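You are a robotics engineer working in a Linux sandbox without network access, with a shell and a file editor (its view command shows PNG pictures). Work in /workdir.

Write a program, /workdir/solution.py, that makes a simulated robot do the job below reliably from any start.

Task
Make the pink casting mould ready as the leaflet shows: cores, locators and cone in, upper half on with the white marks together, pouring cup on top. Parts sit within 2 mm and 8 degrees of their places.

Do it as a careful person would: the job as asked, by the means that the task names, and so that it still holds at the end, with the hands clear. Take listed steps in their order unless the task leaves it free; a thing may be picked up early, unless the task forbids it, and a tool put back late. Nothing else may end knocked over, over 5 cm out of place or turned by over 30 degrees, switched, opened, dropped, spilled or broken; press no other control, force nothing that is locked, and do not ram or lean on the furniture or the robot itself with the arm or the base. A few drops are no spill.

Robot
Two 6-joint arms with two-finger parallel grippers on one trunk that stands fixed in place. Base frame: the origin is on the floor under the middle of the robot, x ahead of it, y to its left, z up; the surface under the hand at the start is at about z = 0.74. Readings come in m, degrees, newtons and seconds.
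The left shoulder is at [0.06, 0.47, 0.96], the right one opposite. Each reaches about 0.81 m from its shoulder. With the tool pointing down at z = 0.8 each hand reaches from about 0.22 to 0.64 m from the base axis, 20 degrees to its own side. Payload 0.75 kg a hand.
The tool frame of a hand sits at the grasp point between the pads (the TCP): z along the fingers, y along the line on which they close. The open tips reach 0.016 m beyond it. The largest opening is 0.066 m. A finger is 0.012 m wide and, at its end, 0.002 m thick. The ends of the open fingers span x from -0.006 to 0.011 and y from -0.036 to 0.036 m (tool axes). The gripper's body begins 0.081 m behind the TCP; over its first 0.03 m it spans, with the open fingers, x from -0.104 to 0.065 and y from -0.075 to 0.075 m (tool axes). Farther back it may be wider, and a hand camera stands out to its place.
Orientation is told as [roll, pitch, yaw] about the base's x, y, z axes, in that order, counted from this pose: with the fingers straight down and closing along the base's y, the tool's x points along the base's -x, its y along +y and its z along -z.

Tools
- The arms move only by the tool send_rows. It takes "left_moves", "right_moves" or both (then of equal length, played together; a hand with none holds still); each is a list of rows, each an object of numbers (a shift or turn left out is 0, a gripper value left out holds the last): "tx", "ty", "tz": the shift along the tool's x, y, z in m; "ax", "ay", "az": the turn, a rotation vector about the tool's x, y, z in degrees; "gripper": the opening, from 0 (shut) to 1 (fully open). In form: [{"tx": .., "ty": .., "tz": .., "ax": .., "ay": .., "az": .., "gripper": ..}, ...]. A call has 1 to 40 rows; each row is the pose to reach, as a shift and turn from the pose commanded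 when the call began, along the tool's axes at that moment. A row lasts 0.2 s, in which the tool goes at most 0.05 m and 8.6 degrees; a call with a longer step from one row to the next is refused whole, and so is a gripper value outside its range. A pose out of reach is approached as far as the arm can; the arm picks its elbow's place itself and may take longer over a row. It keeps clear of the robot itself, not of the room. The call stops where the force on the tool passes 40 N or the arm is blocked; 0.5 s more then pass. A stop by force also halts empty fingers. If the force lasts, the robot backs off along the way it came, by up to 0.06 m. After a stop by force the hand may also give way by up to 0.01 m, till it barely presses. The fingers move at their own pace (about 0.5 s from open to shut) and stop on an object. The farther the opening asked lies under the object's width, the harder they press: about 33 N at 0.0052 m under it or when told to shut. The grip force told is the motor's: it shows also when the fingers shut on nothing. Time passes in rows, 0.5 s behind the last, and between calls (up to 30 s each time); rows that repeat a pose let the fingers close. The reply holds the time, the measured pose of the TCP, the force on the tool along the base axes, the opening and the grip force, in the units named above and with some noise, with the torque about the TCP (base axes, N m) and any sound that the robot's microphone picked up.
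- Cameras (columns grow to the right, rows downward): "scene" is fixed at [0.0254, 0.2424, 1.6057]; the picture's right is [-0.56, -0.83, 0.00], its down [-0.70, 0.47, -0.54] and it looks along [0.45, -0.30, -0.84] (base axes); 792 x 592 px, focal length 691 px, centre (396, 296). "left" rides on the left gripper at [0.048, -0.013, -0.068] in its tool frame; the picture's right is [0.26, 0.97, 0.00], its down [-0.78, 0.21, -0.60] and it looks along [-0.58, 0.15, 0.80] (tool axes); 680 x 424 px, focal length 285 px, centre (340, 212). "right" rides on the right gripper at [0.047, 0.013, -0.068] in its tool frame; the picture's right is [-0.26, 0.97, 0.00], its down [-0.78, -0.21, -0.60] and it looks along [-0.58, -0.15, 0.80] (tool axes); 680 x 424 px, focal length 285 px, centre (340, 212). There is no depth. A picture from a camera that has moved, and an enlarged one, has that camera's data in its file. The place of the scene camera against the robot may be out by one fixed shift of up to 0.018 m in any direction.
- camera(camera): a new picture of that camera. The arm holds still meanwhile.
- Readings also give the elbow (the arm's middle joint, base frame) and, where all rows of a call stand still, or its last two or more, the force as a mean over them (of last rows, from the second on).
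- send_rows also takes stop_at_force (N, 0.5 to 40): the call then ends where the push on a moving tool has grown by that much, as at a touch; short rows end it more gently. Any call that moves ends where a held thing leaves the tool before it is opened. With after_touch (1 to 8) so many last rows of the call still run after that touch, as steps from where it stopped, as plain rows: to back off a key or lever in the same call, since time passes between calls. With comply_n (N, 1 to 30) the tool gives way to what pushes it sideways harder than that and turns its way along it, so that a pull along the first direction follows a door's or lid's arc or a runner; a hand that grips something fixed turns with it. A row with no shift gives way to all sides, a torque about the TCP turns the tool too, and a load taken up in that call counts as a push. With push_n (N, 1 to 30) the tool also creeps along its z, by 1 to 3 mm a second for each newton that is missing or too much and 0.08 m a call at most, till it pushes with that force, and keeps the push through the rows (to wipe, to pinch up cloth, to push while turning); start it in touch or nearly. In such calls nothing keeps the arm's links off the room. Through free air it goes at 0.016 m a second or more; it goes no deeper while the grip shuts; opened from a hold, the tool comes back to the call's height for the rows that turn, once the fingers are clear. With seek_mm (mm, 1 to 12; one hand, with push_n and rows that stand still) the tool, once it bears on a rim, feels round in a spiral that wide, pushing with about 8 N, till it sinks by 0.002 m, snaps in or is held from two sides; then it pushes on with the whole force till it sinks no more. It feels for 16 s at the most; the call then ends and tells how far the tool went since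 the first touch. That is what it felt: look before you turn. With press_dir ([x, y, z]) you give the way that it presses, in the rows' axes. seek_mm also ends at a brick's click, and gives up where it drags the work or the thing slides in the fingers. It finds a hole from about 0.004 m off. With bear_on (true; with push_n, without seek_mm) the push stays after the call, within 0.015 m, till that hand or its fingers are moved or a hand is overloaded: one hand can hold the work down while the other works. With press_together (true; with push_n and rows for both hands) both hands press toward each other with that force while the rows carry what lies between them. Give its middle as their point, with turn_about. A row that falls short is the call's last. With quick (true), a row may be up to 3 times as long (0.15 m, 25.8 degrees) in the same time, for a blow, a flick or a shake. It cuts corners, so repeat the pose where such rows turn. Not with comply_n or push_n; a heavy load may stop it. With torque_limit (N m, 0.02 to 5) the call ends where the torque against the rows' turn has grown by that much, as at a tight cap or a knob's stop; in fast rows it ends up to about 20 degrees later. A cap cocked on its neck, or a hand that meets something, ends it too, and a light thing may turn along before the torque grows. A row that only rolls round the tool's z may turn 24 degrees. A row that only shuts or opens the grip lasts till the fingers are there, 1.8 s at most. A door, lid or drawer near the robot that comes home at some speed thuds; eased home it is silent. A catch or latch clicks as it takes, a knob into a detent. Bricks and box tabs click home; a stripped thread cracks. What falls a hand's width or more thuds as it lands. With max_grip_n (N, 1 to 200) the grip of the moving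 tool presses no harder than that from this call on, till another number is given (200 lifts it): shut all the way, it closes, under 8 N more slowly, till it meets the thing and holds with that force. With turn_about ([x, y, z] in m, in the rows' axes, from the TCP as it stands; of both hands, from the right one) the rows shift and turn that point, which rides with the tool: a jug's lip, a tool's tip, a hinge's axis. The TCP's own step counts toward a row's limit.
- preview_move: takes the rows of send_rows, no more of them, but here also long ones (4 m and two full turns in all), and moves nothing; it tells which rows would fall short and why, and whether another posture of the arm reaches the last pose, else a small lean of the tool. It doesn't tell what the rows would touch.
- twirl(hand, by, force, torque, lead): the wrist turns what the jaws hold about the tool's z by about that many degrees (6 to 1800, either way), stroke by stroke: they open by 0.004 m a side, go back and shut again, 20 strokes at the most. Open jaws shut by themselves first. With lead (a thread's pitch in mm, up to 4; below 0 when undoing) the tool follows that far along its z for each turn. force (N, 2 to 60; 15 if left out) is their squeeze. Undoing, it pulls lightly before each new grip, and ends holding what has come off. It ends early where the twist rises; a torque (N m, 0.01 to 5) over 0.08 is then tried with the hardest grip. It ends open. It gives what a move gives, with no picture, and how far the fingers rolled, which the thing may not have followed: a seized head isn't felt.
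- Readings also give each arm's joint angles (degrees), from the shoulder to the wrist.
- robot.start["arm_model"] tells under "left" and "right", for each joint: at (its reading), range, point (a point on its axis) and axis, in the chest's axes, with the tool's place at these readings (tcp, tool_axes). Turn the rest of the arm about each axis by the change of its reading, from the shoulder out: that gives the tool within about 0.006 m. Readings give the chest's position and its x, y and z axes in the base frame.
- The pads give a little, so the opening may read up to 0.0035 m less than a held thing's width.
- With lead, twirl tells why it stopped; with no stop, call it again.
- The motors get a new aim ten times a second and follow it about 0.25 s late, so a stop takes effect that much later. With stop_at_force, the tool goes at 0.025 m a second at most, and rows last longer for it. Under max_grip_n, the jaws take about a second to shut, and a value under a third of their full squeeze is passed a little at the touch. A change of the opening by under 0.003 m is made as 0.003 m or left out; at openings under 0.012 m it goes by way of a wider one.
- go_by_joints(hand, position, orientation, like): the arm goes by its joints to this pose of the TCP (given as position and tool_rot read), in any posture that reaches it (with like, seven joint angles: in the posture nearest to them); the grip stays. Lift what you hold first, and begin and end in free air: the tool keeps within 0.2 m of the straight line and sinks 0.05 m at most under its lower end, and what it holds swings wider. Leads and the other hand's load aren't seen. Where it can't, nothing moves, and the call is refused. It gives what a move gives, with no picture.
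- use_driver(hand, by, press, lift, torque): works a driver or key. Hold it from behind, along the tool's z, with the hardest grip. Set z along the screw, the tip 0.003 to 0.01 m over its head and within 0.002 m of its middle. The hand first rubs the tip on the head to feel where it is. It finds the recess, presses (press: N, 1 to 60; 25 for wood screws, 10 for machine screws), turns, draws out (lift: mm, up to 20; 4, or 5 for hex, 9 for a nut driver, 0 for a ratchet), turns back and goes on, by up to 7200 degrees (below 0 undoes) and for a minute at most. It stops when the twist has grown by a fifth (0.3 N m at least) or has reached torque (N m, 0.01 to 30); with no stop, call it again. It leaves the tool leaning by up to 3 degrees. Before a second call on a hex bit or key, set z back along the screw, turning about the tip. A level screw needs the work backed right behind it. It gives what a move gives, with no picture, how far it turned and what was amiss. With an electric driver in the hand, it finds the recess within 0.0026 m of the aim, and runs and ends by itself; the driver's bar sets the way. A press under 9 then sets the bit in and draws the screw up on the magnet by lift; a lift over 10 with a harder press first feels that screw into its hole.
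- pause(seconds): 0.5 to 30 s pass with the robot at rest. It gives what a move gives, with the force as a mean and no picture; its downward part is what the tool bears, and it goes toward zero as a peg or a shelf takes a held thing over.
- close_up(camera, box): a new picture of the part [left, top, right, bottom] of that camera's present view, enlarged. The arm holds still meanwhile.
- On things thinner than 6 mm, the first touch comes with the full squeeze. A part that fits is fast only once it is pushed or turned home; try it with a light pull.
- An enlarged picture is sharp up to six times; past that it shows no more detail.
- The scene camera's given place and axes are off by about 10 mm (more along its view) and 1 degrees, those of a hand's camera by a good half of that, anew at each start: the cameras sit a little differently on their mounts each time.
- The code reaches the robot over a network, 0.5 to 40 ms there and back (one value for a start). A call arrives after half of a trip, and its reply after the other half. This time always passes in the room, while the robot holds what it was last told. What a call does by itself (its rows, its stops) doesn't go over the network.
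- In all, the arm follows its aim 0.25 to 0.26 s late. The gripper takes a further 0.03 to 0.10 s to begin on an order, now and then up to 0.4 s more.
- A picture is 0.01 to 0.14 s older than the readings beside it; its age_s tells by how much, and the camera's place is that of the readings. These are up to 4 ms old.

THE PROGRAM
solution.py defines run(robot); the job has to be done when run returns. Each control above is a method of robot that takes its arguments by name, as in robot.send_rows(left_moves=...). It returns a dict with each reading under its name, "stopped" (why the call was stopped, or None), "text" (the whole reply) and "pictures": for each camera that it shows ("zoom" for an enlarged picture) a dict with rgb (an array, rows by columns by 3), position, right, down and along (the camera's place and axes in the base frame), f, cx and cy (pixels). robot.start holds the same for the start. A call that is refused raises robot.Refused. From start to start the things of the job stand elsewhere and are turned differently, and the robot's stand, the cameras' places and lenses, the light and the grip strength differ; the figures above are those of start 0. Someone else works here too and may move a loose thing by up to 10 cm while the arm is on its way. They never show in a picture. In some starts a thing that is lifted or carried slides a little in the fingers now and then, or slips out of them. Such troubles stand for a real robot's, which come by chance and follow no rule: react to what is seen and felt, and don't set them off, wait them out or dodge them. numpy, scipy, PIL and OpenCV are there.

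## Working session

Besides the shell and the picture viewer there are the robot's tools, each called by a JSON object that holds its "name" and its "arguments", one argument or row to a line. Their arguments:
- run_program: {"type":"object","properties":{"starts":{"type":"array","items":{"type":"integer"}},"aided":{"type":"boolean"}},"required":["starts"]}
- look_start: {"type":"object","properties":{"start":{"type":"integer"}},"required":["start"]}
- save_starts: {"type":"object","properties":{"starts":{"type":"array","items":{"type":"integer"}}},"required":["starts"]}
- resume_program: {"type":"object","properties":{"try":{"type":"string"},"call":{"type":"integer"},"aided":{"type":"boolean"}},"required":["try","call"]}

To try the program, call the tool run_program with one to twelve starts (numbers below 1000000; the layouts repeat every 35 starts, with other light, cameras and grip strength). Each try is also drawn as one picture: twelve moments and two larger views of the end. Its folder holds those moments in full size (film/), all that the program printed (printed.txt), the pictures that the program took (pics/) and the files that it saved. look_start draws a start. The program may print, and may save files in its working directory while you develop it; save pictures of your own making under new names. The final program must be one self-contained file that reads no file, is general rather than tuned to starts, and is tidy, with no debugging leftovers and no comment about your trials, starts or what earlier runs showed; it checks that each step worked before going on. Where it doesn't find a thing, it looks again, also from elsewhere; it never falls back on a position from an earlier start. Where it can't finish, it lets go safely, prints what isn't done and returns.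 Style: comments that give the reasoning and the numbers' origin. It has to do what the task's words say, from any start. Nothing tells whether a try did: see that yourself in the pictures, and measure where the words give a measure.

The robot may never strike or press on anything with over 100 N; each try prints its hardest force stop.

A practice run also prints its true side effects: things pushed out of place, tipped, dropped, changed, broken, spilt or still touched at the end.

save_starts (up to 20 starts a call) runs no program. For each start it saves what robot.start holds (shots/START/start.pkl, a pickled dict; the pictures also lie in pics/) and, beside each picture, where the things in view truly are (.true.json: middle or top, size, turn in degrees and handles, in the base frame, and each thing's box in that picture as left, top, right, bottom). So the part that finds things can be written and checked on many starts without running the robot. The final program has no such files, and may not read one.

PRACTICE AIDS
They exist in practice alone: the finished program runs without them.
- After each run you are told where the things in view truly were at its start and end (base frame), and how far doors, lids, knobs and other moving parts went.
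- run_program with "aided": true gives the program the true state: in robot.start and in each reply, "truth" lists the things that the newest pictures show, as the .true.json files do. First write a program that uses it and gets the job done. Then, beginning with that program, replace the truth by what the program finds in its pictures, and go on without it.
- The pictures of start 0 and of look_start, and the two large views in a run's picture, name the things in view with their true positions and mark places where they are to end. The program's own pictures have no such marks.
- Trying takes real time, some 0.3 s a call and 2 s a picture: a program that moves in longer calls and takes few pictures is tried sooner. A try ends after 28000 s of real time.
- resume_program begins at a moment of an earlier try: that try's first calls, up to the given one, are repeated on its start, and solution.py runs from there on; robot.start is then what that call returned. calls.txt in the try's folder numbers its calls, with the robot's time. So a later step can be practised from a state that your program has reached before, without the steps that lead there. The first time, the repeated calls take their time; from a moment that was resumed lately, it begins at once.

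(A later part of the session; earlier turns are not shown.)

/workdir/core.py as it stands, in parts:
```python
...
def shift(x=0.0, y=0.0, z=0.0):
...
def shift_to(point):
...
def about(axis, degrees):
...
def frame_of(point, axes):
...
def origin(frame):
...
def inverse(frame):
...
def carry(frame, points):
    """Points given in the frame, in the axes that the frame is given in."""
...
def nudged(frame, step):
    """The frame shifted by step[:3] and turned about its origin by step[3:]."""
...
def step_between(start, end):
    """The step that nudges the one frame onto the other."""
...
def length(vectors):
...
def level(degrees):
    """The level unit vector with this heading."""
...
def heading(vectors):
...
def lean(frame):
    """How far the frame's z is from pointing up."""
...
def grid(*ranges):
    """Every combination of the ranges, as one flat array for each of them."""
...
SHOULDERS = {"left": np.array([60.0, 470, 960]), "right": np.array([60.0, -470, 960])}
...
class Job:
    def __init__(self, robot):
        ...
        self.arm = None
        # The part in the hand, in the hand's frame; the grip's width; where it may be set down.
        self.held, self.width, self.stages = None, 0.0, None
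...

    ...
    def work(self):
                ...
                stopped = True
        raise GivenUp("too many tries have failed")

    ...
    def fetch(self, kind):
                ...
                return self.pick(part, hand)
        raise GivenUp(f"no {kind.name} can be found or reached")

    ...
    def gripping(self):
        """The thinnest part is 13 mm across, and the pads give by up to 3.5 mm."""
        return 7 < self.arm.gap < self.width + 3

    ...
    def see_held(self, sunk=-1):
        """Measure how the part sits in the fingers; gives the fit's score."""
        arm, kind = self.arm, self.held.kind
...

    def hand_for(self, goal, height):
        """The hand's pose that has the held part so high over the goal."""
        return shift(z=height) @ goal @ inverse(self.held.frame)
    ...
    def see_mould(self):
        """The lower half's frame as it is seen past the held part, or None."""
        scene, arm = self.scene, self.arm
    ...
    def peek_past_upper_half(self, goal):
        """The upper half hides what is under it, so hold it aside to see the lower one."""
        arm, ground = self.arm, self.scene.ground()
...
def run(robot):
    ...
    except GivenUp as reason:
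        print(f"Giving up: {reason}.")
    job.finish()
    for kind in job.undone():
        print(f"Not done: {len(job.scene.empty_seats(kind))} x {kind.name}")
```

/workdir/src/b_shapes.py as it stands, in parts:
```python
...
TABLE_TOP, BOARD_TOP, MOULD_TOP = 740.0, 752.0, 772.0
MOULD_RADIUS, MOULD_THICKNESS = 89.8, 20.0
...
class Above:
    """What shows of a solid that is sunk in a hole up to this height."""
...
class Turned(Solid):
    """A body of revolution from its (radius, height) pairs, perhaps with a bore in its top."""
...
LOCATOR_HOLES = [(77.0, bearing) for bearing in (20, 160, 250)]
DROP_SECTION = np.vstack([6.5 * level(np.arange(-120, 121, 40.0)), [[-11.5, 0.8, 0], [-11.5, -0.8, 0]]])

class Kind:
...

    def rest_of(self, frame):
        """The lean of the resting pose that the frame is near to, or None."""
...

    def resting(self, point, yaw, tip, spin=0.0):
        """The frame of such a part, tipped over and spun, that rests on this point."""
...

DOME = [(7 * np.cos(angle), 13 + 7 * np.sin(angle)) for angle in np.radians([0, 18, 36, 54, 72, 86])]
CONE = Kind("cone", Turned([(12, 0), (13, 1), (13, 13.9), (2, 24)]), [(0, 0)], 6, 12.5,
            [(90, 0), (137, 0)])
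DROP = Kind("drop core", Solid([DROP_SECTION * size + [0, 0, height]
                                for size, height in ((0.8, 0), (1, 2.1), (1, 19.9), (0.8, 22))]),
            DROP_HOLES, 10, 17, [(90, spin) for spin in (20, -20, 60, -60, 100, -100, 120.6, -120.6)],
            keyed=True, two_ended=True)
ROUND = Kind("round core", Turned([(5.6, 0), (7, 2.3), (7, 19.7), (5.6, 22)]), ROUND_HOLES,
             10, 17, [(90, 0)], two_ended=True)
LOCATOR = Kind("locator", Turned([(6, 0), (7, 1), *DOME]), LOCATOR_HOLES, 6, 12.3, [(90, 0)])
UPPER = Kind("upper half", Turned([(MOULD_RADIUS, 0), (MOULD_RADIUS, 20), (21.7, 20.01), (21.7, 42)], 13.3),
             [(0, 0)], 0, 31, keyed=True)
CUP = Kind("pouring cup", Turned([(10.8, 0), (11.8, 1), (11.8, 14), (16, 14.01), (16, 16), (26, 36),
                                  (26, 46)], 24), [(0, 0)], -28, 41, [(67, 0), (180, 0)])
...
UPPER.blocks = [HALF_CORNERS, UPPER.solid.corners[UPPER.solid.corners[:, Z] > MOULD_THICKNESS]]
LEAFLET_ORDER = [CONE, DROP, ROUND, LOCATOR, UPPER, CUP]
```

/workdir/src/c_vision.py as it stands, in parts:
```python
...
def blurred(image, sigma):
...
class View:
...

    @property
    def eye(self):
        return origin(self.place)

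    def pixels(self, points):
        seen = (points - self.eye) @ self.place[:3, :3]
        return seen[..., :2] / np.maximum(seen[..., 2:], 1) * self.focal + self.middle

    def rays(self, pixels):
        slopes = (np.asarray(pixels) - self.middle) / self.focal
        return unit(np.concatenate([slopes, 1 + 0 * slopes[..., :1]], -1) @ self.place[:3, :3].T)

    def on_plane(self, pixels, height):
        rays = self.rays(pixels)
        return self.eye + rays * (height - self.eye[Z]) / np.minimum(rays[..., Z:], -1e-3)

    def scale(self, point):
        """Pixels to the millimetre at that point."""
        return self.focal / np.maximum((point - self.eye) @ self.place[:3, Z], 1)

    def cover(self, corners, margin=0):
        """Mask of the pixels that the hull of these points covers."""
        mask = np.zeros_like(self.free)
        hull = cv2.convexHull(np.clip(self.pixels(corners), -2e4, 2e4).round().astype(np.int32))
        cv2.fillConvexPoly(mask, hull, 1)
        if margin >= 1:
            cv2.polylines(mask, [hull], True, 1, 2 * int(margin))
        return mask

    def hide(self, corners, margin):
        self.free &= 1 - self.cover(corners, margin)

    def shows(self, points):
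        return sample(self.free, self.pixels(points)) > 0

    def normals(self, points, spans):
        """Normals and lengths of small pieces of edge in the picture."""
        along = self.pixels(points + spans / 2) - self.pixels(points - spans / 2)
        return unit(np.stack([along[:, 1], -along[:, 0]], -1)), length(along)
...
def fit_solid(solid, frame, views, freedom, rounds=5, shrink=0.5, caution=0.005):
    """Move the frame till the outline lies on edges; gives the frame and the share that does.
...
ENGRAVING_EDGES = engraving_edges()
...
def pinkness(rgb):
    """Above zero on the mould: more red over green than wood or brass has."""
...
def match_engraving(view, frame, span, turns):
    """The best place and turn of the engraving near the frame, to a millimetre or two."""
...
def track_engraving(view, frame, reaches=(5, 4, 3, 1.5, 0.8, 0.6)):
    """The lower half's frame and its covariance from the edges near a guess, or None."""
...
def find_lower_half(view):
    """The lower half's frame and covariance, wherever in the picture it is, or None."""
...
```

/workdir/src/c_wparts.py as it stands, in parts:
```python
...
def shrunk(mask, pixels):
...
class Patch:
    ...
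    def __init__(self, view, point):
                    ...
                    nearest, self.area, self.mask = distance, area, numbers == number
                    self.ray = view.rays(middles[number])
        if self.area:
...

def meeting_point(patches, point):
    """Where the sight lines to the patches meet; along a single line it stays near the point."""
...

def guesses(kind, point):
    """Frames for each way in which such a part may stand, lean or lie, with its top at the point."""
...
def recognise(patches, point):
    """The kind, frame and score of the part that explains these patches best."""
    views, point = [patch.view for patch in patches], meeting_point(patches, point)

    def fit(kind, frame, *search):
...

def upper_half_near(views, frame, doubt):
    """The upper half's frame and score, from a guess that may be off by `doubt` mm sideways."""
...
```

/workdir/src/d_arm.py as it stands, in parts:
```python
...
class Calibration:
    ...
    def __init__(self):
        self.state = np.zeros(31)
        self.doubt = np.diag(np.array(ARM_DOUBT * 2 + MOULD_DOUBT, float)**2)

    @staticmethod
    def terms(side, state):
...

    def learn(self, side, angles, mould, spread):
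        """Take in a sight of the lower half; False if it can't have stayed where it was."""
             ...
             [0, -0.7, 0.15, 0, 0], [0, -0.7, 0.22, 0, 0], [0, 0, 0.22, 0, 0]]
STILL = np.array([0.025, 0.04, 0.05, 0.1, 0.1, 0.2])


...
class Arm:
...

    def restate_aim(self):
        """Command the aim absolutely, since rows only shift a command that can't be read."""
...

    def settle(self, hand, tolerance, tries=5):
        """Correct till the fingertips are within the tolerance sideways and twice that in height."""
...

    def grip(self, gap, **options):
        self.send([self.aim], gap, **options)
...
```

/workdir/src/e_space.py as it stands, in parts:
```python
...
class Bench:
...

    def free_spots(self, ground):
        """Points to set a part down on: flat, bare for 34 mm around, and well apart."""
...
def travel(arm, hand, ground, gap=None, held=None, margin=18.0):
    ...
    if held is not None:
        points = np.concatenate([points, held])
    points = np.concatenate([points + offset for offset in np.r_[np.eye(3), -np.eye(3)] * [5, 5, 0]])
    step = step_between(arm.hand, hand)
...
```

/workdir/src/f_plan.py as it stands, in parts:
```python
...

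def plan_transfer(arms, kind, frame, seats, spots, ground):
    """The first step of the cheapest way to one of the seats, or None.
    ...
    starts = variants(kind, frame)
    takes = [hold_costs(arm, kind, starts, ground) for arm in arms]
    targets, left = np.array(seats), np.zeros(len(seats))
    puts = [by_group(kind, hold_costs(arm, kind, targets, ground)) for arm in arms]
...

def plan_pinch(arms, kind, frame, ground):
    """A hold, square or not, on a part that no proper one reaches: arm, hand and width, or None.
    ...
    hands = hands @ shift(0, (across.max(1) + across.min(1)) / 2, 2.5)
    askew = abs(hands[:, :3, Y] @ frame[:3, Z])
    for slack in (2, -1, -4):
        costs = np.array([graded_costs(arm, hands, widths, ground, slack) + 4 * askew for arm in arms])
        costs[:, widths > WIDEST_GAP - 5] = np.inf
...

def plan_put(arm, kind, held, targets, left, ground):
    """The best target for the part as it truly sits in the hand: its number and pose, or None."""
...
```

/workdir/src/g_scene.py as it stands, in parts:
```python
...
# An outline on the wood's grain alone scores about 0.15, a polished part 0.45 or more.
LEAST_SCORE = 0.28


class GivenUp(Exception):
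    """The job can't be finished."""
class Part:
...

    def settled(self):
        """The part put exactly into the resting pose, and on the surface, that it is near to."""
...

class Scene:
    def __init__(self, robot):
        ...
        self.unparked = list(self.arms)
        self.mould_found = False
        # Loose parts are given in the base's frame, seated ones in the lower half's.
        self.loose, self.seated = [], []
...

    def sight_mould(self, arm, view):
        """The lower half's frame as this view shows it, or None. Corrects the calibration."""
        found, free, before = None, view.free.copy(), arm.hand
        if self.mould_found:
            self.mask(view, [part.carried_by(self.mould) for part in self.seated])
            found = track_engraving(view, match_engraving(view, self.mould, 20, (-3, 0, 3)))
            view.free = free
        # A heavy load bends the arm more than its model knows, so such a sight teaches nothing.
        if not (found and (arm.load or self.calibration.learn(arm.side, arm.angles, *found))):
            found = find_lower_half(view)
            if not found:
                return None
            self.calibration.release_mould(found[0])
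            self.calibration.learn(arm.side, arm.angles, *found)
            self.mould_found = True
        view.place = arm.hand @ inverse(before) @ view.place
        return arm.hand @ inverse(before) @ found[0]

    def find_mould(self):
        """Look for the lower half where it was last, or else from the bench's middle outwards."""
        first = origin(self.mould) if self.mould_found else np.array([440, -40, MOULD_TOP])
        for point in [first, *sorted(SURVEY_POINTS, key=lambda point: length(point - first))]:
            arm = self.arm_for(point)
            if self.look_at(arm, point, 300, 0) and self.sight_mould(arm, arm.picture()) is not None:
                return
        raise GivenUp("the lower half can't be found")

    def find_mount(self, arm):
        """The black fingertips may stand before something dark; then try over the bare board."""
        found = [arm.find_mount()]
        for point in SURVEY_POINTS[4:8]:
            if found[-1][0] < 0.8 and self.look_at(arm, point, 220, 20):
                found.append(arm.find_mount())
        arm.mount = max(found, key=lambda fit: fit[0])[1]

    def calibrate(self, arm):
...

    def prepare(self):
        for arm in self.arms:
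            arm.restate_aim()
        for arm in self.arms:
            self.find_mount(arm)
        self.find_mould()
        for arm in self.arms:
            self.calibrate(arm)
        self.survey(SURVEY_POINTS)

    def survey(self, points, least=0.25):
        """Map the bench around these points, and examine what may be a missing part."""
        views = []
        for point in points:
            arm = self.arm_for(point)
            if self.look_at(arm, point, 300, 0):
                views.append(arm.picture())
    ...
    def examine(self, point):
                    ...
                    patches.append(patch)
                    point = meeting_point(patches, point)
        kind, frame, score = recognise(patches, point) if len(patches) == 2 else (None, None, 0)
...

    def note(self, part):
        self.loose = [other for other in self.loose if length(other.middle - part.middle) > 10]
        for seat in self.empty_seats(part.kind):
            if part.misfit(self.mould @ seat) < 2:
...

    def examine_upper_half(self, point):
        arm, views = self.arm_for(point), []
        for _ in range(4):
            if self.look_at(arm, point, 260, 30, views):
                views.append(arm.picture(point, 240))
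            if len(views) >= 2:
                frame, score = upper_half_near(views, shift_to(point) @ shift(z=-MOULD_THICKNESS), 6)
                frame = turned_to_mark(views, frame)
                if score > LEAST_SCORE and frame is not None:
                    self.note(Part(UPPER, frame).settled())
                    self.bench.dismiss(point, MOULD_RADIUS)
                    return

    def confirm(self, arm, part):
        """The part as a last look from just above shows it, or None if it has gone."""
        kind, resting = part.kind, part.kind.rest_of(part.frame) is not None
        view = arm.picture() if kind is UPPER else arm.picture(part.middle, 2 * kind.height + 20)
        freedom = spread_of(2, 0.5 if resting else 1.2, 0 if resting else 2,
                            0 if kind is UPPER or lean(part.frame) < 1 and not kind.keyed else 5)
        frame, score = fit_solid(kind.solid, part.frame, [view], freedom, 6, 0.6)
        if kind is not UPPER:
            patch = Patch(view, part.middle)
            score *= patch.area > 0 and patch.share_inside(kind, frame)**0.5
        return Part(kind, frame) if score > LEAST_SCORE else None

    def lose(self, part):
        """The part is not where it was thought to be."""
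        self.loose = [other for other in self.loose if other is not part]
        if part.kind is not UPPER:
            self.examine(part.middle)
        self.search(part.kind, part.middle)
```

```bash
cd /workdir && python - <<'E'
def sub(p,a,b,n=1):
    s=open(p).read(); assert s.count(a)>=1,(p,a); open(p,'w').write(s.replace(a,b) if n==0 else s.replace(a,b,n))
def between(p,a,b,new):
    s=open(p).read(); i=s.index(a); j=s.index(b,i) if b else len(s); open(p,'w').write(s[:i]+new+s[j:])

# shapes
p='src/b_shapes.py'
sub(p,'6.5 * level(np.arange(-120','6.53 * level(np.arange(-120')
sub(p,'DOME = [(7 * np.cos(angle), 13 + 7 * np.sin(angle))','DOME = [(6.95 * np.cos(angle), 13 + 6.95 * np.sin(angle))')
sub(p,'Turned([(6, 0), (7, 1), *DOME])','Turned([(6, 0), (6.95, 1), *DOME])')
between(p,'    def rest_of(self, frame):','    def resting(','''    def rest_of(self, frame, within=6):
        """The lean of the resting pose that the frame is near to, or None."""
        tips = [tip for tip, _ in self.rests] + [180] * self.two_ended
        nearest = min(tips, key=lambda tip: abs(tip - lean(frame)))
        return nearest if abs(nearest - lean(frame)) < within else None

''')
sub(p,'LEAFLET_ORDER = [CONE, DROP, ROUND, LOCATOR, UPPER, CUP]','''INSERTS = [CONE, DROP, ROUND, LOCATOR]
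LEAFLET_ORDER = [*INSERTS, UPPER, CUP]''')

# vision
p='src/c_vision.py'
between(p,'def meeting_point(','def guesses(','''def meeting_point(sights, point):
    """Where these (view, ray) pairs meet; along a single ray it stays near the point."""
    across = [np.eye(3) - np.outer(ray, ray) for _, ray in sights]
    pull = sum(part @ (view.eye - point) for part, (view, _) in zip(across, sights))
    return point + np.linalg.solve(sum(across) + 0.01 * np.eye(3), pull)


''')
sub(p,'self.ray = view.rays(middles[number])','self.sight = view, view.rays(middles[number])')
sub(p,'views, point = [patch.view for patch in patches], meeting_point(patches, point)','''views = [patch.view for patch in patches]
    point = meeting_point([patch.sight for patch in patches], point)''')
between(p,'def upper_half_near(',None,'''def neck_pixel(view):
    """The steel ring on the upper half's neck, which shows as a hole of 1500 mm2 in the pink."""
    pink = (pinkness(blurred(view.rgb, 1)) > 0).astype(np.uint8)
    outlines, family = cv2.findContours(pink, cv2.RETR_CCOMP, cv2.CHAIN_APPROX_NONE)
    for number, outline in enumerate(outlines):
        if family[0, number, 3] >= 0 and len(outline) > 20:
            flat = view.on_plane(outline[:, 0], MOULD_TOP + 30)[:, :2].astype(np.float32)
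            area, radius = cv2.contourArea(flat), cv2.minEnclosingCircle(flat)[1]
            if 950 < area < 2300 and area > 0.65 * np.pi * radius**2:
                return outline[:, 0].mean(0)
    return None


def upper_half_under(views, neck):
    """The frame and score of the upper half whose neck ends at this point; it may lie aslant."""
    turns = [np.eye(4)] + [about(Z, yaw) @ about(Y, tilt) @ about(Z, -yaw)
                           for yaw, tilt in zip(*grid(np.arange(0, 360, 45.0), [7.0, 14.0]))]
    fits = [fit_solid(UPPER.solid, shift_to(neck) @ turn @ shift(z=-UPPER.height), views,
                      spread_of(2, 2, 2), 3) for turn in turns]
    frame, _ = max(fits, key=lambda fit: fit[1])
    return fit_solid(UPPER.solid, frame, views, spread_of(1, 1.5, 1), 5, 0.6)
''')

# bench
p='src/c_wparts.py'
between(p,'    def free_spots(',None,'''    def free_spots(self, ground, kind):
        """Points to set a part down on: flat, bare as far as the fingers reach, and well apart."""
        spots = []
        for height in (BOARD_TOP, TABLE_TOP):
            room = shrunk(self.bare & (ground.heights == height), max(34, kind.radius + 4) / 2)
            for point in MAP_POINTS[::5, ::5][room[::5, ::5]] + [0, 0, height]:
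                near = abs(point[Y]) < 330 + kind.radius and point[X] < 600
                if near and all(length(point - spot) > 65 for spot in spots):
                    spots.append(point)
        return np.array(spots).reshape(-1, 3)
''')

# arm
p='src/d_arm.py'
sub(p,'''    def learn(self, side, angles, mould, spread):''','''    def take_load(self, side):
        """A heavy load bends the arm further, by an amount that has to be learnt anew."""
        self.unloaded = self.state[:28].copy(), self.doubt.copy()
        bending = np.arange(4, 8) + 14 * (side == "right")
        self.doubt[bending, bending] += 0.5**2

    def shed_load(self):
        self.state[:28], self.doubt = self.unloaded

    def learn(self, side, angles, mould, spread):''')
sub(p,'''        self.doubt = np.diag(np.array(ARM_DOUBT * 2 + MOULD_DOUBT, float)**2)
''','''        self.doubt = np.diag(np.array(ARM_DOUBT * 2 + MOULD_DOUBT, float)**2)
        self.unloaded = None
''')
sub(p,'''    def restate_aim(self):''','''    def set_load(self, mass):
        if mass and not self.load:
            self.calibration.take_load(self.side)
        elif self.load and not mass:
            self.calibration.shed_load()
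        self.load = mass

    def restate_aim(self):''')
between(p,'    def settle(','    def grip(','''    def slopes(self, point):
        """How far this point of the hand's frame goes for a degree of each joint."""
        near = self.calibration.hand(self.side, self.angles + 0.01 * np.eye(6))
        return (carry(near, point[None])[:, 0] - carry(self.hand, point[None])).T / 0.01

    def settle(self, hand, tolerance, tries):
        """Correct till the fingertips are within the tolerance sideways and twice that in height."""
        for _ in range(tries):
            miss = origin(hand) - origin(self.hand)
            if length(miss * [1, 1, 0.5]) < tolerance:
                return
            # The three big joints alone make up for a small error of the wrist.
            slopes = self.slopes(np.zeros(3))[:, :3]
            step = np.linalg.solve(slopes.T @ slopes + 0.05 * np.eye(3), slopes.T @ miss)
            self.follow((self.angles + np.r_[step, 0, 0, 0])[None])

    def straight(self, start, end, pace):
        """Joint angles along the straight way between two poses of the hand, `pace` mm apart."""
        step = step_between(start, end)
        count = int(max(length(step[:3]) / pace, length(step[3:]) / 5)) + 1
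        return self.angles_for(nudged(start, np.linspace(0, 1, count + 1)[1:, None] * step))

    def line(self, hand, pace=10.0, gap=None, **options):
        self.follow(self.straight(self.hand, hand, pace), gap, **options)

    def swung_up(self, hand, height):
        """The pose from which the shoulder alone lowers the hand by so much into this one."""
        reach = length((origin(hand) - SHOULDERS[self.side])[:2])
        return self.calibration.hand(self.side, self.angles_for(hand) - np.degrees(height / reach) * SHOULDER)

    def swing_in(self, foot, mouth, end):
        """Lead this point of the hand's frame through the mouth of a hole, and go on to `end`.

        Joints that start together break loose at different times, which throws the hand a
        millimetre or two off its line. So the light wrist joints take aim first, and then the
        shoulder alone swings the point 3 mm deep into the hole.
        """
        for tries_left in range(4, -1, -1):
            slopes, miss = self.slopes(foot), mouth - carry(self.hand, foot[None])[0]
            step = np.linalg.solve(slopes.T @ slopes + np.diag(RELUCTANCE), slopes.T @ miss)
            swing = step * SHOULDER
            if length(slopes @ swing - miss) < 0.35 or not tries_left:
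                break
            self.follow((self.angles + step - swing)[None])
        swing -= 3 / slopes[Z, 1] * SHOULDER
        arc = self.angles + np.array([0.25, 0.5, 0.75, 1, 1])[:, None] * swing
        rest = self.straight(self.calibration.hand(self.side, arc[-1]), end, 2.5)
        self.follow(np.vstack([arc, rest]), free=False)

''')
sub(p,'''STILL = np.array([0.025, 0.04, 0.05, 0.1, 0.1, 0.2])
''','''# Steps under these angles, about 0.2 mm at the fingertips, are lost in the friction.
STILL = np.array([0.025, 0.04, 0.05, 0.05, 0.05, 0.2])
SHOULDER = np.eye(6)[1]
# Weights for a fine correction, in mm2 to the square degree: the wrist is to do most of it.
RELUCTANCE = [4, 0, 2, 0.05, 0.05, 1000]
''')

# space
p='src/e_space.py'
sub(p,'''        points = np.concatenate([points, held])
''','''        points = np.concatenate([points, held.skin])
''')

# plan
p='src/f_plan.py'
between(p,'def plan_put(',None,'''def put_costs(arm, hands, ground, slack=0):
    """The pose costs for a hand that puts a part down; it may lean up to 58 degrees for that."""
    usable = (lean(hands) > 122 + slack) & (abs(hands[:, Z, Y]) < np.sin(np.radians(28 - slack)))
    costs = np.full(len(hands), np.inf)
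    costs[usable] = pose_costs(arm, hands[usable], opening_for(arm.gap), ground, slack)
    return costs + abs(arm.angles_for(hands) - arm.angles).max(1, initial=0) / 400


def plan_put(arm, kind, held, targets, left, ground):
    """The best target for the part as it truly sits in the hand: its number and pose, or None."""
    spins = about(Z, np.zeros(1) if kind.keyed else np.arange(0, 360, 5.0))
    which, spin = grid(np.flatnonzero(np.isfinite(left)), np.arange(len(spins)))
    frames = targets[which] @ spins[spin]
    costs = put_costs(arm, frames @ inverse(held), ground) + left[which]
    if not np.isfinite(costs).any():
        return None
    return which[costs.argmin()], frames[costs.argmin()]
''')
sub(p,'def plan_transfer(arms, kind, frame, seats, spots, ground):','''def wariness(hands, failures):
    """A cost for poses of the hand that are like those in which a grip has failed."""
    costs = np.zeros(hands.shape[:-2])
    for failure in failures:
        apart = length(hands[..., :3, :] .reshape(*costs.shape, 12) * 0 + ((hands - failure)[..., :3, :] * [2, 2, 2, 0.04]).reshape(*costs.shape, 12))
        costs += 2 * np.exp(-apart**2)
    return costs


def plan_transfer(arms, kind, frame, seats, spots, ground, failures):''')
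sub(p,'''        apart = length(hands[..., :3, :] .reshape(*costs.shape, 12) * 0 + ((hands - failure)[..., :3, :] * [2, 2, 2, 0.04]).reshape(*costs.shape, 12))
        costs += 2 * np.exp(-apart**2)
''','''        # Scaled so that a turn of 20 degrees counts as much as a shift of 25 mm.
        costs += 2 * np.exp(-(((hands - failure) * [2, 2, 2, 0.04])**2).sum((-1, -2)))
''')
sub(p,'''    takes = [hold_costs(arm, kind, starts, ground) for arm in arms]
''','''    wary = wariness(starts[:, None] @ HOLDS[kind].hands, failures)
    takes = [hold_costs(arm, kind, starts, ground) + wary for arm in arms]
''')
sub(p,'def plan_pinch(arms, kind, frame, ground):','def plan_pinch(arms, kind, frame, ground, failures):')
sub(p,'''    askew = abs(hands[:, :3, Y] @ frame[:3, Z])
''','''    extra = 4 * abs(hands[:, :3, Y] @ frame[:3, Z]) + wariness(hands, failures)
''')
sub(p,'slack) + 4 * askew for arm','slack) + extra for arm')

# scene
p='src/g_scene.py'
sub(p,'''LEAST_SCORE = 0.28
''','''LEAST_SCORE = 0.28
# How far over its seat a part that misses its hole comes to rest.
ENTRIES = {CONE: 4, DROP: 10, ROUND: 8, LOCATOR: 6, UPPER: 14, CUP: 14}
''')
between(p,'    def settled(self):','class Scene:','''    @property
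    def skin(self):
        """Its corners, and points between them and its axis."""
        corners = self.kind.solid.corners
        return carry(self.frame, np.vstack([corners * [size, size, 1] for size in (1, 0.7, 0.35)]))

    def righted(self):
        """The part turned about its middle into the nearest resting pose."""
        frame, middle = self.frame, shift_to(self.kind.middle)
        turn = (self.kind.rest_of(frame, 180) - lean(frame)) * level(heading(frame[:3, Z]) + 90)
        return Part(self.kind, nudged(frame @ middle, np.r_[0, 0, 0, turn]) @ inverse(middle))

    def settled(self):
        """The part put exactly into the resting pose, and on the surface, that it is near to."""
        part = self.righted()
        drops = np.array([TABLE_TOP, BOARD_TOP, MOULD_TOP]) - part.corners[:, Z].min()
        drop = drops[abs(drops).argmin()]
        near = abs(drop) < 4 and length(part.corners - self.corners).max() < 2 + self.kind.height / 30
        return part.carried_by(shift(z=drop)) if near and self.kind.rest_of(self.frame) is not None else self


def seat_scores(part, views):
    kind, seat = part.kind, part.frame
    solid = Above(kind.solid, ENTRIES[kind] + 1)
    _, home = fit_solid(solid, seat, views, spread_of(0.25, 0.3, 1, kind.keyed), 4, 0.6, 0.01)
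    _, free = fit_solid(solid, shift(z=3) @ seat, views, spread_of(1, 3, 4, 3 * kind.keyed), 6, 0.6)
    return home, free


def is_seated(part, views):
    """Whether these views, given in the lower half's frame, show the part in its seat."""
    home, free = seat_scores(part, views)
    # The freer fit always scores a little better, so it counts only if it does so clearly.
    return home > max(free - 0.1, 0.55 if part.kind is LOCATOR else LEAST_SCORE)


''')
sub(p,'''        self.mould_found = False
''','''        self.calibrated = self.mould_found = self.mapped = False
''')
between(p,'    def sight_mould(','    def find_mould(','''    def sight_mould(self, arm, view):
        """The lower half's frame as this view shows it, or None. Corrects the calibration."""
        if self.closed:
            return self.sight_closed_mould(view)
        found, free, before = None, view.free.copy(), arm.hand
        if self.mould_found:
            self.mask(view, [part.carried_by(self.mould) for part in self.seated])
            found = track_engraving(view, match_engraving(view, self.mould, 20, (-3, 0, 3)))
            view.free = free
        if not (found and self.calibration.learn(arm.side, arm.angles, *found)):
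            found = find_lower_half(view)
            if not found:
                return None
            # If the lower half has moved, the board with all that is on it may have done so too.
            self.mapped &= length(origin(found[0]) - origin(self.mould)) < 10
            self.calibration.release_mould(found[0])
            self.calibration.learn(arm.side, arm.angles, *found)
            self.mould_found = True
        view.place = arm.hand @ inverse(before) @ view.place
        return arm.hand @ inverse(before) @ found[0]

    def sight_closed_mould(self, view):
        """Once it is on, the upper half stands for the lower one."""
        guess, neck = self.mould, neck_pixel(view)
        if neck is not None:
            guess = frame_of(view.on_plane(neck, MOULD_TOP + UPPER.height), guess[:3, :3])
            guess[Z, 3] = MOULD_TOP
        view = self.mask(copy.copy(view), [part for part in self.parts() if part.kind is CUP])
        frame, score = fit_solid(UPPER.solid, guess, [view], spread_of(2, 1, 0), 6, 0.6)
        if score < 0.45:
            return None
        self.calibration.release_mould(frame)
        return frame

''')
between(p,'    def prepare(self):','    def survey(','''    def prepare(self):
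        for arm in self.arms:
            arm.restate_aim()
        for arm in self.arms:
            self.find_mount(arm)
        self.find_mould()
        for arm in self.arms:
            self.calibrate(arm)
        self.calibrated = True

    def map_bench(self):
        self.bench, self.loose = Bench(), []
        self.survey(SURVEY_POINTS)
        self.mapped = True

''')
sub(p,'point = meeting_point(patches, point)','point = meeting_point([seen.sight for seen in patches], point)')
between(p,'    def examine_upper_half(','    def confirm(','''    def examine_upper_half(self, point):
        """Find the upper half near the point. Only with all pins in it can it lie so low on them."""
        arm, sights, neck = self.arm_for(point), [], np.r_[point[:2], MOULD_TOP + 30]
        for _ in range(5):
            if not self.look_at(arm, neck - [0, 0, 20], 260, 30, [view for view, _ in sights]):
                continue
            view = arm.picture(neck - [0, 0, 20], 250)
            pixel = neck_pixel(view)
            if pixel is None:
                continue
            sights.append((view, view.rays(pixel)))
            neck, views = meeting_point(sights, neck), [view for view, _ in sights]
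            frame, score = upper_half_under(views, neck) if len(views) > 1 else (None, 0)
            frame = turned_to_mark(views, frame) if score > LEAST_SCORE else None
            if frame is not None:
                self.bench.dismiss(neck, MOULD_RADIUS)
                shifted, turned = step_between(self.mould, frame).reshape(2, 3)
                if abs(shifted[Z]) < 1.8 and lean(frame) < 1 and length(turned) < 10:
                    self.calibration.release_mould(frame)
                    return self.seated.append(Part(UPPER, np.eye(4)))
                return self.loose.append(Part(UPPER, frame).settled())

    def inspect(self):
        """See from at least two sides which of the open seats are filled; False if none shows."""
        parts = [Part(kind, seat) for kind in ([CUP] if self.closed else INSERTS) for seat in kind.seats]
        middles, showings = np.array([part.middle for part in parts]), np.zeros(len(parts))
        point = carry(self.mould, middles).mean(0)
        arm, views, taken = self.arm_for(point), [], []
        for _ in range(4):
            if showings.min() < 2 and self.look_at(arm, point, 250, 35, taken):
                taken.append(arm.picture(point, 200))
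                mould = self.sight_mould(arm, taken[-1])
                if mould is not None:
                    views.append(taken[-1].from_within(mould))
                    showings += views[-1].shows(middles)
        if not showings.all():
            self.find_mould()
            return False
        filled = [part for part in parts if is_seated(part, views)]
        self.seated = [part for part in self.seated if self.closed and part.kind is not CUP] + filled
        for part in filled:
            self.forget_near(part.carried_by(self.mould).middle)
        return True

''')
sub(p,'''    def note(self, part):
        self.loose = [other for other in self.loose if length(other.middle - part.middle) > 10]
''','''    def forget_near(self, point):
        self.loose = [part for part in self.loose if length(part.middle - point) > 10]

    def note(self, part):
        self.forget_near(part.middle)
''')
between(p,'    def lose(',None,'''    def lose(self, part):
        """The part is not known to be where it was thought to be."""
        self.loose = [other for other in self.loose if other is not part]
        if part.kind is UPPER:
            self.examine_upper_half(part.middle)
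        else:
            if length((part.middle - origin(self.mould))[:2]) < MOULD_RADIUS:
                self.inspect()
            if self.missing(part.kind):
                self.examine(part.middle)
        self.search(part.kind, part.middle)
''')
p='src/c_vision.py'
sub(p,'''    def hide(self, corners, margin):
        self.free &= 1 - self.cover(corners, margin)
''','''    def hide(self, corners, margin):
        self.free = self.free & 1 - self.cover(corners, margin)

    def from_within(self, frame):
        """The same view with its place given in that frame."""
        view = copy.copy(self)
        view.place = inverse(frame) @ self.place
        return view
''')
sub('src/g_scene.py','found, free, before = None, view.free.copy(), arm.hand','found, free, before = None, view.free, arm.hand')
E
cat > src/h_job.py <<'E'


# ---------------------------------------------------------------------------
# The job
# ---------------------------------------------------------------------------

UPPER_HALF_MASS = 0.5
# After two misses the aim is varied by about the doubt in the pictures: in mm, towards the
# camera's side, where it is greatest, and across.
AIM_VARIATIONS = [(0, 0), (0, 0), (0.9, 0), (-0.9, 0), (0, 0.8), (0, -0.8)]


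class Job:
    def __init__(self, robot):
        self.scene = Scene(robot)
        self.arm = None
        # The part in the hand, in the hand's frame; the grip's width; where it may be set down.
        self.held, self.width, self.stages = None, 0.0, None
        # The hand's poses in the grips that have been tried since a part last went home.
        self.grips = []
        self.ready_to_close = False

    def undone(self):
        return [kind for kind in LEAFLET_ORDER if self.scene.empty_seats(kind)]

    def work(self):
        """Take one step after another. A part needs two, and two more for each change of grip."""
        seated, fruitless, stopped = 0, 0, False
        while self.undone():
            if len(self.scene.seated) > seated:
                seated, fruitless, self.grips = len(self.scene.seated), 0, []
            fruitless += 1
            if fruitless > 24:
                raise GivenUp("too many tries have failed")
            try:
                if stopped:
                    self.back_off()
                stopped = False
                self.step(self.undone()[0])
            except Blocked:
                stopped = True

    def step(self, kind):
        scene = self.scene
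        if not scene.calibrated:
            scene.prepare()
        elif self.held:
            self.deliver()
        elif not scene.mapped:
            scene.map_bench()
        elif kind is UPPER and not self.ready_to_close:
            self.ready_to_close = scene.inspect() and self.undone()[0] is UPPER
        else:
            self.fetch(kind)

    def back_off(self):
        for arm in self.scene.unparked:
            arm.line(shift(z=30) @ arm.hand)
            arm.restate_aim()

    def fetch(self, kind):
        scene = self.scene
        if not scene.lying_about(kind):
            scene.search(kind)
        seats = [scene.mould @ seat for seat in scene.empty_seats(kind)]
        if not seats:
            return
        hand = origin(scene.unparked[0].hand)
        parts = sorted(scene.lying_about(kind), key=lambda part: length(part.middle - hand))
        spots = scene.bench.free_spots(scene.ground(), kind)
        for part in parts:
            plan = plan_transfer(scene.arms, kind, part.frame, seats, spots, scene.ground(part), self.grips)
            if plan:
                self.arm, hand, self.width, part.frame, targets, left = plan
                self.stages = targets[len(seats):], left[len(seats):]
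                return self.pick(part, hand)
        for part in parts if kind is not UPPER else []:
            plan = plan_pinch(scene.arms, kind, part.frame, scene.ground(part), self.grips)
            if plan:
                (self.arm, hand, self.width), self.stages = plan, None
                return self.pick(part, hand)
        raise GivenUp(f"no {kind.name} can be found or reached")

    def pick(self, part, hand):
        scene, arm = self.scene, self.arm
        scene.use(arm)
        self.grips.append(hand)
        ground, hold = scene.ground(), inverse(part.frame) @ hand
        # From 40 mm up the part shows between the open fingers.
        rise = np.clip(10 - ground.clearance(hand, hand_points(WIDEST_GAP)), 40, 70)
        travel(arm, shift(z=rise) @ hand, ground, WIDEST_GAP)
        seen = scene.confirm(arm, part)
        if seen is None:
            return scene.lose(part)
        hand = seen.frame @ hold
        arm.grip(opening_for(self.width))
        arm.line(hand, 7)
        arm.settle(hand, 1.2, 2)
        # The pads centre the part and square it up; the rest of the hand's miss stays.
        miss = step_between(np.eye(4), inverse(arm.hand) @ hand) * [1, 0, 1, 0, 1, 1]
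        arm.grip(0)
        if not self.gripping():
            self.let_go()
            return scene.lose(part)
        scene.loose.remove(part)
        self.held = Part(part.kind, nudged(np.eye(4), miss) @ inverse(hold))
        arm.set_load(UPPER_HALF_MASS * (part.kind is UPPER))
        arm.line(shift(z=30) @ arm.hand, 8)

    def gripping(self):
        """The thinnest part is 13 mm across, and the pads give by up to 3.5 mm."""
        return 7 < self.arm.gap < self.width + 3

    def let_go(self):
        arm = self.arm
        arm.follow(arm.angles[None], free=False)
        arm.grip(max(opening_for(self.width), arm.gap + 8))
        self.held = None
        arm.set_load(0.0)
        arm.line(shift(z=35) @ arm.hand, 8)

    def see_held(self, sunk=-1):
        """Measure how the part sits in the fingers; gives the fit's score."""
        arm, kind = self.arm, self.held.kind
        part, solid = self.held.carried_by(arm.hand), Above(kind.solid, sunk)
        view = arm.picture() if kind is UPPER else arm.picture(part.middle, 1.8 * kind.height)
        (ahead, across, along), up, still = arm.hand[:3, :3].T, part.frame[:3, Z], np.zeros(3)
        # It can slide along the pads and swing between them, but hardly do anything else.
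        lever = part.corners.mean(0) - origin(arm.hand) + 4 * along
        freedom = [np.r_[ahead, still], np.r_[0.3 * across, still], np.r_[along, still]]
        freedom += [np.r_[np.radians(np.cross(turn, lever)), turn]
                    for turn in [2 * across, 0.5 * np.cross(across, up)] + [4 * up] * (kind is DROP)]
        frame, score = fit_solid(solid, part.frame, [view], np.array(freedom), 6, 0.6)
        for wider in (3, 8):
            found = fit_solid(solid, part.frame, [view], wider * np.array(freedom), 8, 0.6)
            # A wider search always scores a little better, so it counts only if it does so clearly.
            if found[1] > score + 0.08:
                frame, score = found
        marked = turned_to_mark([view], frame) if kind is UPPER else None
        if score > LEAST_SCORE:
            self.held = Part(kind, inverse(arm.hand) @ (frame if marked is None else marked))
        return score

    def hand_for(self, goal, height):
        """The hand's pose that has the held part so high over the goal."""
        return shift(z=height) @ goal @ inverse(self.held.frame)

    def can_put(self, goal):
        """Whether the hand can still bring the part there, now that it may have slid."""
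        return np.isfinite(put_costs(self.arm, self.hand_for(goal, 0)[None], self.scene.ground(), -2)[0])

    def carry_over(self, goal, height):
        travel(self.arm, self.hand_for(goal, height), self.scene.ground(), held=self.held)

    def deliver(self):
        scene, arm, kind = self.scene, self.arm, self.held.kind
        if not self.gripping():
            part, self.held = self.held.carried_by(arm.hand), None
            arm.set_load(0.0)
            return scene.lose(part.carried_by(shift(z=BOARD_TOP + 10 - part.middle[Z])))
        if self.stages is None or self.see_held() < LEAST_SCORE:
            return self.set_aside()
        seats = [scene.mould @ seat for seat in scene.empty_seats(kind)]
        put = plan_put(arm, kind, self.held.frame, np.concatenate([seats, self.stages[0]]),
                       np.r_[np.zeros(len(seats)), self.stages[1]], scene.ground())
        if put is None:
            return self.set_aside()
        number, goal = put
        if number < len(seats):
            return self.insert(inverse(scene.mould) @ goal)
        self.carry_over(goal, 25)
        self.see_held()
        if self.can_put(goal):
            scene.loose.append(self.set_down(goal))

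    def set_down(self, goal):
        """Lower the part the last bit and let go; gives it as it should now stand."""
        arm = self.arm
        arm.line(self.hand_for(goal, 4), 6)
        arm.line(self.hand_for(goal, -1), 2, free=False)
        part = self.held.carried_by(arm.hand).settled()
        self.let_go()
        return part

    def put_away(self):
        """Set the part down on a free spot within easy reach, if possible so that it rests."""
        scene, part = self.scene, self.held.carried_by(self.arm.hand)
        ground = scene.ground()
        spots = scene.bench.free_spots(ground, part.kind)
        spot, turn = grid(np.arange(len(spots)), np.arange(0, 360, 30.0))
        # Within 480 mm of a shoulder the hand can lean any way.
        far = np.min([length(spots - shoulder) for shoulder in SHOULDERS.values()], 0) - 480
        remoteness = (far.clip(0) / 60)**2 + length(spots - part.middle) / 300
        for posed in (part.righted(), part):
            foot = np.r_[posed.middle[:2], posed.corners[:, Z].min()]
            goals = shift_to(spots[spot]) @ about(Z, turn) @ shift_to(-foot) @ posed.frame
            costs = put_costs(self.arm, self.hand_for(goals, 2), ground, -2) + remoteness[spot]
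            if np.isfinite(costs).any():
                self.carry_over(goals[costs.argmin()], 25)
                return self.set_down(goals[costs.argmin()])
        raise GivenUp(f"there is no room to put the {part.kind.name} down")

    def set_aside(self):
        """Put the part away and look at it afresh."""
        self.ready_to_close &= self.held.kind is not UPPER
        self.scene.lose(self.put_away())

    def see_mould(self):
        """The lower half's frame as it is seen past the held part, or None."""
        view = self.scene.mask(self.arm.picture(), [self.held.carried_by(self.arm.hand)])
        return self.scene.sight_mould(self.arm, view)

    def peek_past_upper_half(self, goal):
        """The upper half hides what is under it, so hold it aside to see the lower one."""
        arm, ground = self.arm, self.scene.ground()
        bearings, distances, heights = grid(np.arange(0, 360, 20.0), [90, 130, 170], [45, 75, 105])
        hands = shift_to(distances[:, None] * level(bearings)) @ self.hand_for(goal, heights)
        costs = strain(arm.angles_for(hands)) + distances / 170 + heights / 200
        costs[ground.clearance(hands, np.vstack([self.held.skin, hand_points(arm.gap)])) < 20] = np.inf
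        for number in np.flatnonzero(np.isfinite(costs)):
            view = arm.blank_view(hands[number])
            self.scene.mask(view, [self.held.carried_by(hands[number])])
            costs[number] -= 4 * view.shows(carry(self.scene.mould, ENGRAVING_EDGES[0])).mean()
        for number in np.argsort(costs + self.scene.chance.uniform(0, 0.3, len(costs)))[:3]:
            if np.isfinite(costs[number]):
                travel(arm, hands[number], ground, held=self.held)
                mould = self.see_mould()
                if mould is not None:
                    return mould
        return None

    def insert(self, seat):
        scene, arm, kind = self.scene, self.arm, self.held.kind
        entry, expected = ENTRIES[kind], scene.mould
        if kind is UPPER:
            mould = self.peek_past_upper_half(expected @ seat)
        else:
            # The seated parts stand up to 18 mm over the top.
            self.carry_over(expected @ seat, max(kind.depth, entry) + 22)
            mould = self.see_mould()
        if mould is None:
            self.set_aside()
            return scene.find_mould()
        if length(step_between(expected, mould)) > 12:
            return
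        if kind is UPPER:
            self.carry_over(scene.mould @ seat, entry + 22)
        for variation in AIM_VARIATIONS:
            arm.line(arm.swung_up(self.hand_for(scene.mould @ seat, entry), 5), 5)
            self.see_held()
            mould = None if kind is UPPER else self.see_mould()
            goal = (scene.mould if mould is None else mould) @ seat
            if not self.can_put(goal) or length(step_between(expected @ seat, goal)) > 12:
                return arm.line(shift(z=22) @ arm.hand, 5)
            if self.enter(goal, variation):
                self.let_go()
                return self.check_seat(Part(kind, seat))
        arm.line(shift(z=30) @ arm.hand, 5)
        self.set_aside()

    def enter(self, goal, variation):
        """One try at the hole; tells whether the part has gone home."""
        arm, kind = self.arm, self.held.kind
        entry = ENTRIES[kind]
        hover = arm.swung_up(self.hand_for(goal, entry), 5)
        miss = step_between(arm.hand, hover)
        if length(miss[:3] * [1, 1, 0.8]) > 2.5 or length(miss[3:]) > 1.2:
            arm.line(hover, 3)
        towards_camera = heading(arm.hand[:3, X]) + np.array([0, 90])
        mouth = origin(goal) + [0, 0, entry - 0.5] + variation @ level(towards_camera)
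        arm.swing_in(origin(self.held.frame), mouth, self.hand_for(goal, -1))
        # Pressed on the rim, the part may have slid up in the fingers; the picture shows that.
        felt = self.height_over(goal)
        self.see_held(entry if kind is not UPPER else -1)
        return max(felt, self.height_over(goal)) < min(entry - 2, 3)

    def height_over(self, goal):
        return origin(self.arm.hand @ self.held.frame)[Z] - origin(goal)[Z]

    def check_seat(self, part):
        """Look at the part that has just been let go in its seat; in doubt, look more closely."""
        scene = self.scene
        if part.kind in INSERTS:
            view = self.arm.picture()
            mould = scene.sight_mould(self.arm, scene.mask(copy.copy(view), [part.carried_by(scene.mould)]))
            if mould is not None and is_seated(part, [view.from_within(mould)]):
                return scene.seated.append(part)
        scene.lose(part.carried_by(scene.mould))

    def finish(self):
        """Leave the hands empty and clear of the work."""
        for _ in range(3):
            try:
                if self.held and self.gripping():
                    self.put_away()
                for arm in list(self.scene.unparked):
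                    self.scene.park(arm)
                return
            except Blocked:
                continue
            except GivenUp:
                return


def run(robot):
    job = Job(robot)
    try:
        job.work()
    except GivenUp as reason:
        print(f"Giving up: {reason}.")
    job.finish()
    for kind in job.undone():
        print(f"Not done: {len(job.scene.empty_seats(kind))} x {kind.name}")
E
grep -n "def picture" -A22 src/d_arm.py
```

```text
215:    def picture(self, point=None, size=None):
216-        """A view with the fingers masked; with a point, enlarged to `size` mm around it."""
217-        place = self.hand @ self.mount
218-        if point is None:
219-            picture = self.robot.camera(camera=self.side)["pictures"][self.side]
220-        else:
221-            whole = View(self.robot.start["pictures"][self.side], place)
222-            frame = np.array(whole.free.shape[::-1], float)
223-            half = frame / 2 * np.clip(size * whole.scale(point) / frame[1], 1 / 6, 1)
224-            middle = np.clip(whole.pixels(point), half, frame - half)
225-            box = np.r_[middle - half, middle + half].clip(0, np.tile(frame, 2))
226-            picture = self.robot.close_up(camera=self.side, box=box.tolist())["pictures"]["zoom"]
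227-        view = View(picture, place)
228-        for side in (-1, 1):
229-            corners = carry(self.hand, finger(side, self.gap, 75).reshape(-1, 3))
230-            view.hide(corners, 0.8 * view.scale(origin(self.hand)))
231-        return view
232-
233-    def find_mount(self):
234-        """Find the open fingertips in the hand's own picture, which tells where the camera sits.
235-
236-        Gives how well their silhouettes fit, and that mount.
237-        """Traceback (most recent call last):
  File "<stdin>", line 23, in <module>
  File "<stdin>", line 4, in between
ValueError: substring not found
```

```bash
cd /workdir && ls -t /tmp/bash_jobs.$UID | head -3; ls /tmp/bash_jobs.$UID/$(ls -t /tmp/bash_jobs.$UID | sed -n 2p); grep -n "^def \|^class " src/c_wparts.py src/e_space.py src/f_plan.py | cut -c1-70
```

```text
b8659bc0f031
b8659bc0f031
src/c_wparts.py:12:def colours(view):
src/c_wparts.py:28:def shrunk(mask, pixels):
src/c_wparts.py:32:def grown(mask, pixels):
src/c_wparts.py:36:def opened(mask, pixels):
src/c_wparts.py:41:class Patch:
src/c_wparts.py:74:def meeting_point(patches, point):
src/c_wparts.py:81:def guesses(kind, point):
src/c_wparts.py:92:def recognise(patches, point):
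src/c_wparts.py:113:def spread_of(sideways, height, tilt, turn=0.0):
src/c_wparts.py:119:def turned_to_mark(views, frame):
src/c_wparts.py:138:def upper_half_near(views, frame, doubt):
src/e_space.py:16:def cells_of(points):
src/e_space.py:20:def cells_near(point, radius):
src/e_space.py:24:def mapped(view, image, height):
src/e_space.py:32:def small(mask, area):
src/e_space.py:38:class HeightMap:
src/e_space.py:63:def find_board(views):
src/e_space.py:79:class Bench:
src/e_space.py:176:def hand_points(gap):
src/e_space.py:190:def strain(angles, slack=0.0):
src/e_space.py:197:def travel(arm, hand, ground, gap=None, held=None, 
src/e_space.py:222:def viewpoints(arm, target, distance, ground):
src/f_plan.py:12:class Holds:
src/f_plan.py:47:def opening_for(width):
src/f_plan.py:51:def pose_costs(arm, hands, gap, ground, slack):
src/f_plan.py:68:def graded_costs(arm, hands, widths, ground, slack):
src/f_plan.py:76:def hold_costs(arm, kind, frames, ground):
src/f_plan.py:91:def by_group(kind, costs):
src/f_plan.py:95:def variants(kind, frame):
src/f_plan.py:102:def plan_transfer(arms, kind, frame, seats, spots, g
src/f_plan.py:139:def plan_pinch(arms, kind, frame, ground):
src/f_plan.py:159:def plan_put(arm, kind, held, targets, left, ground)
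```

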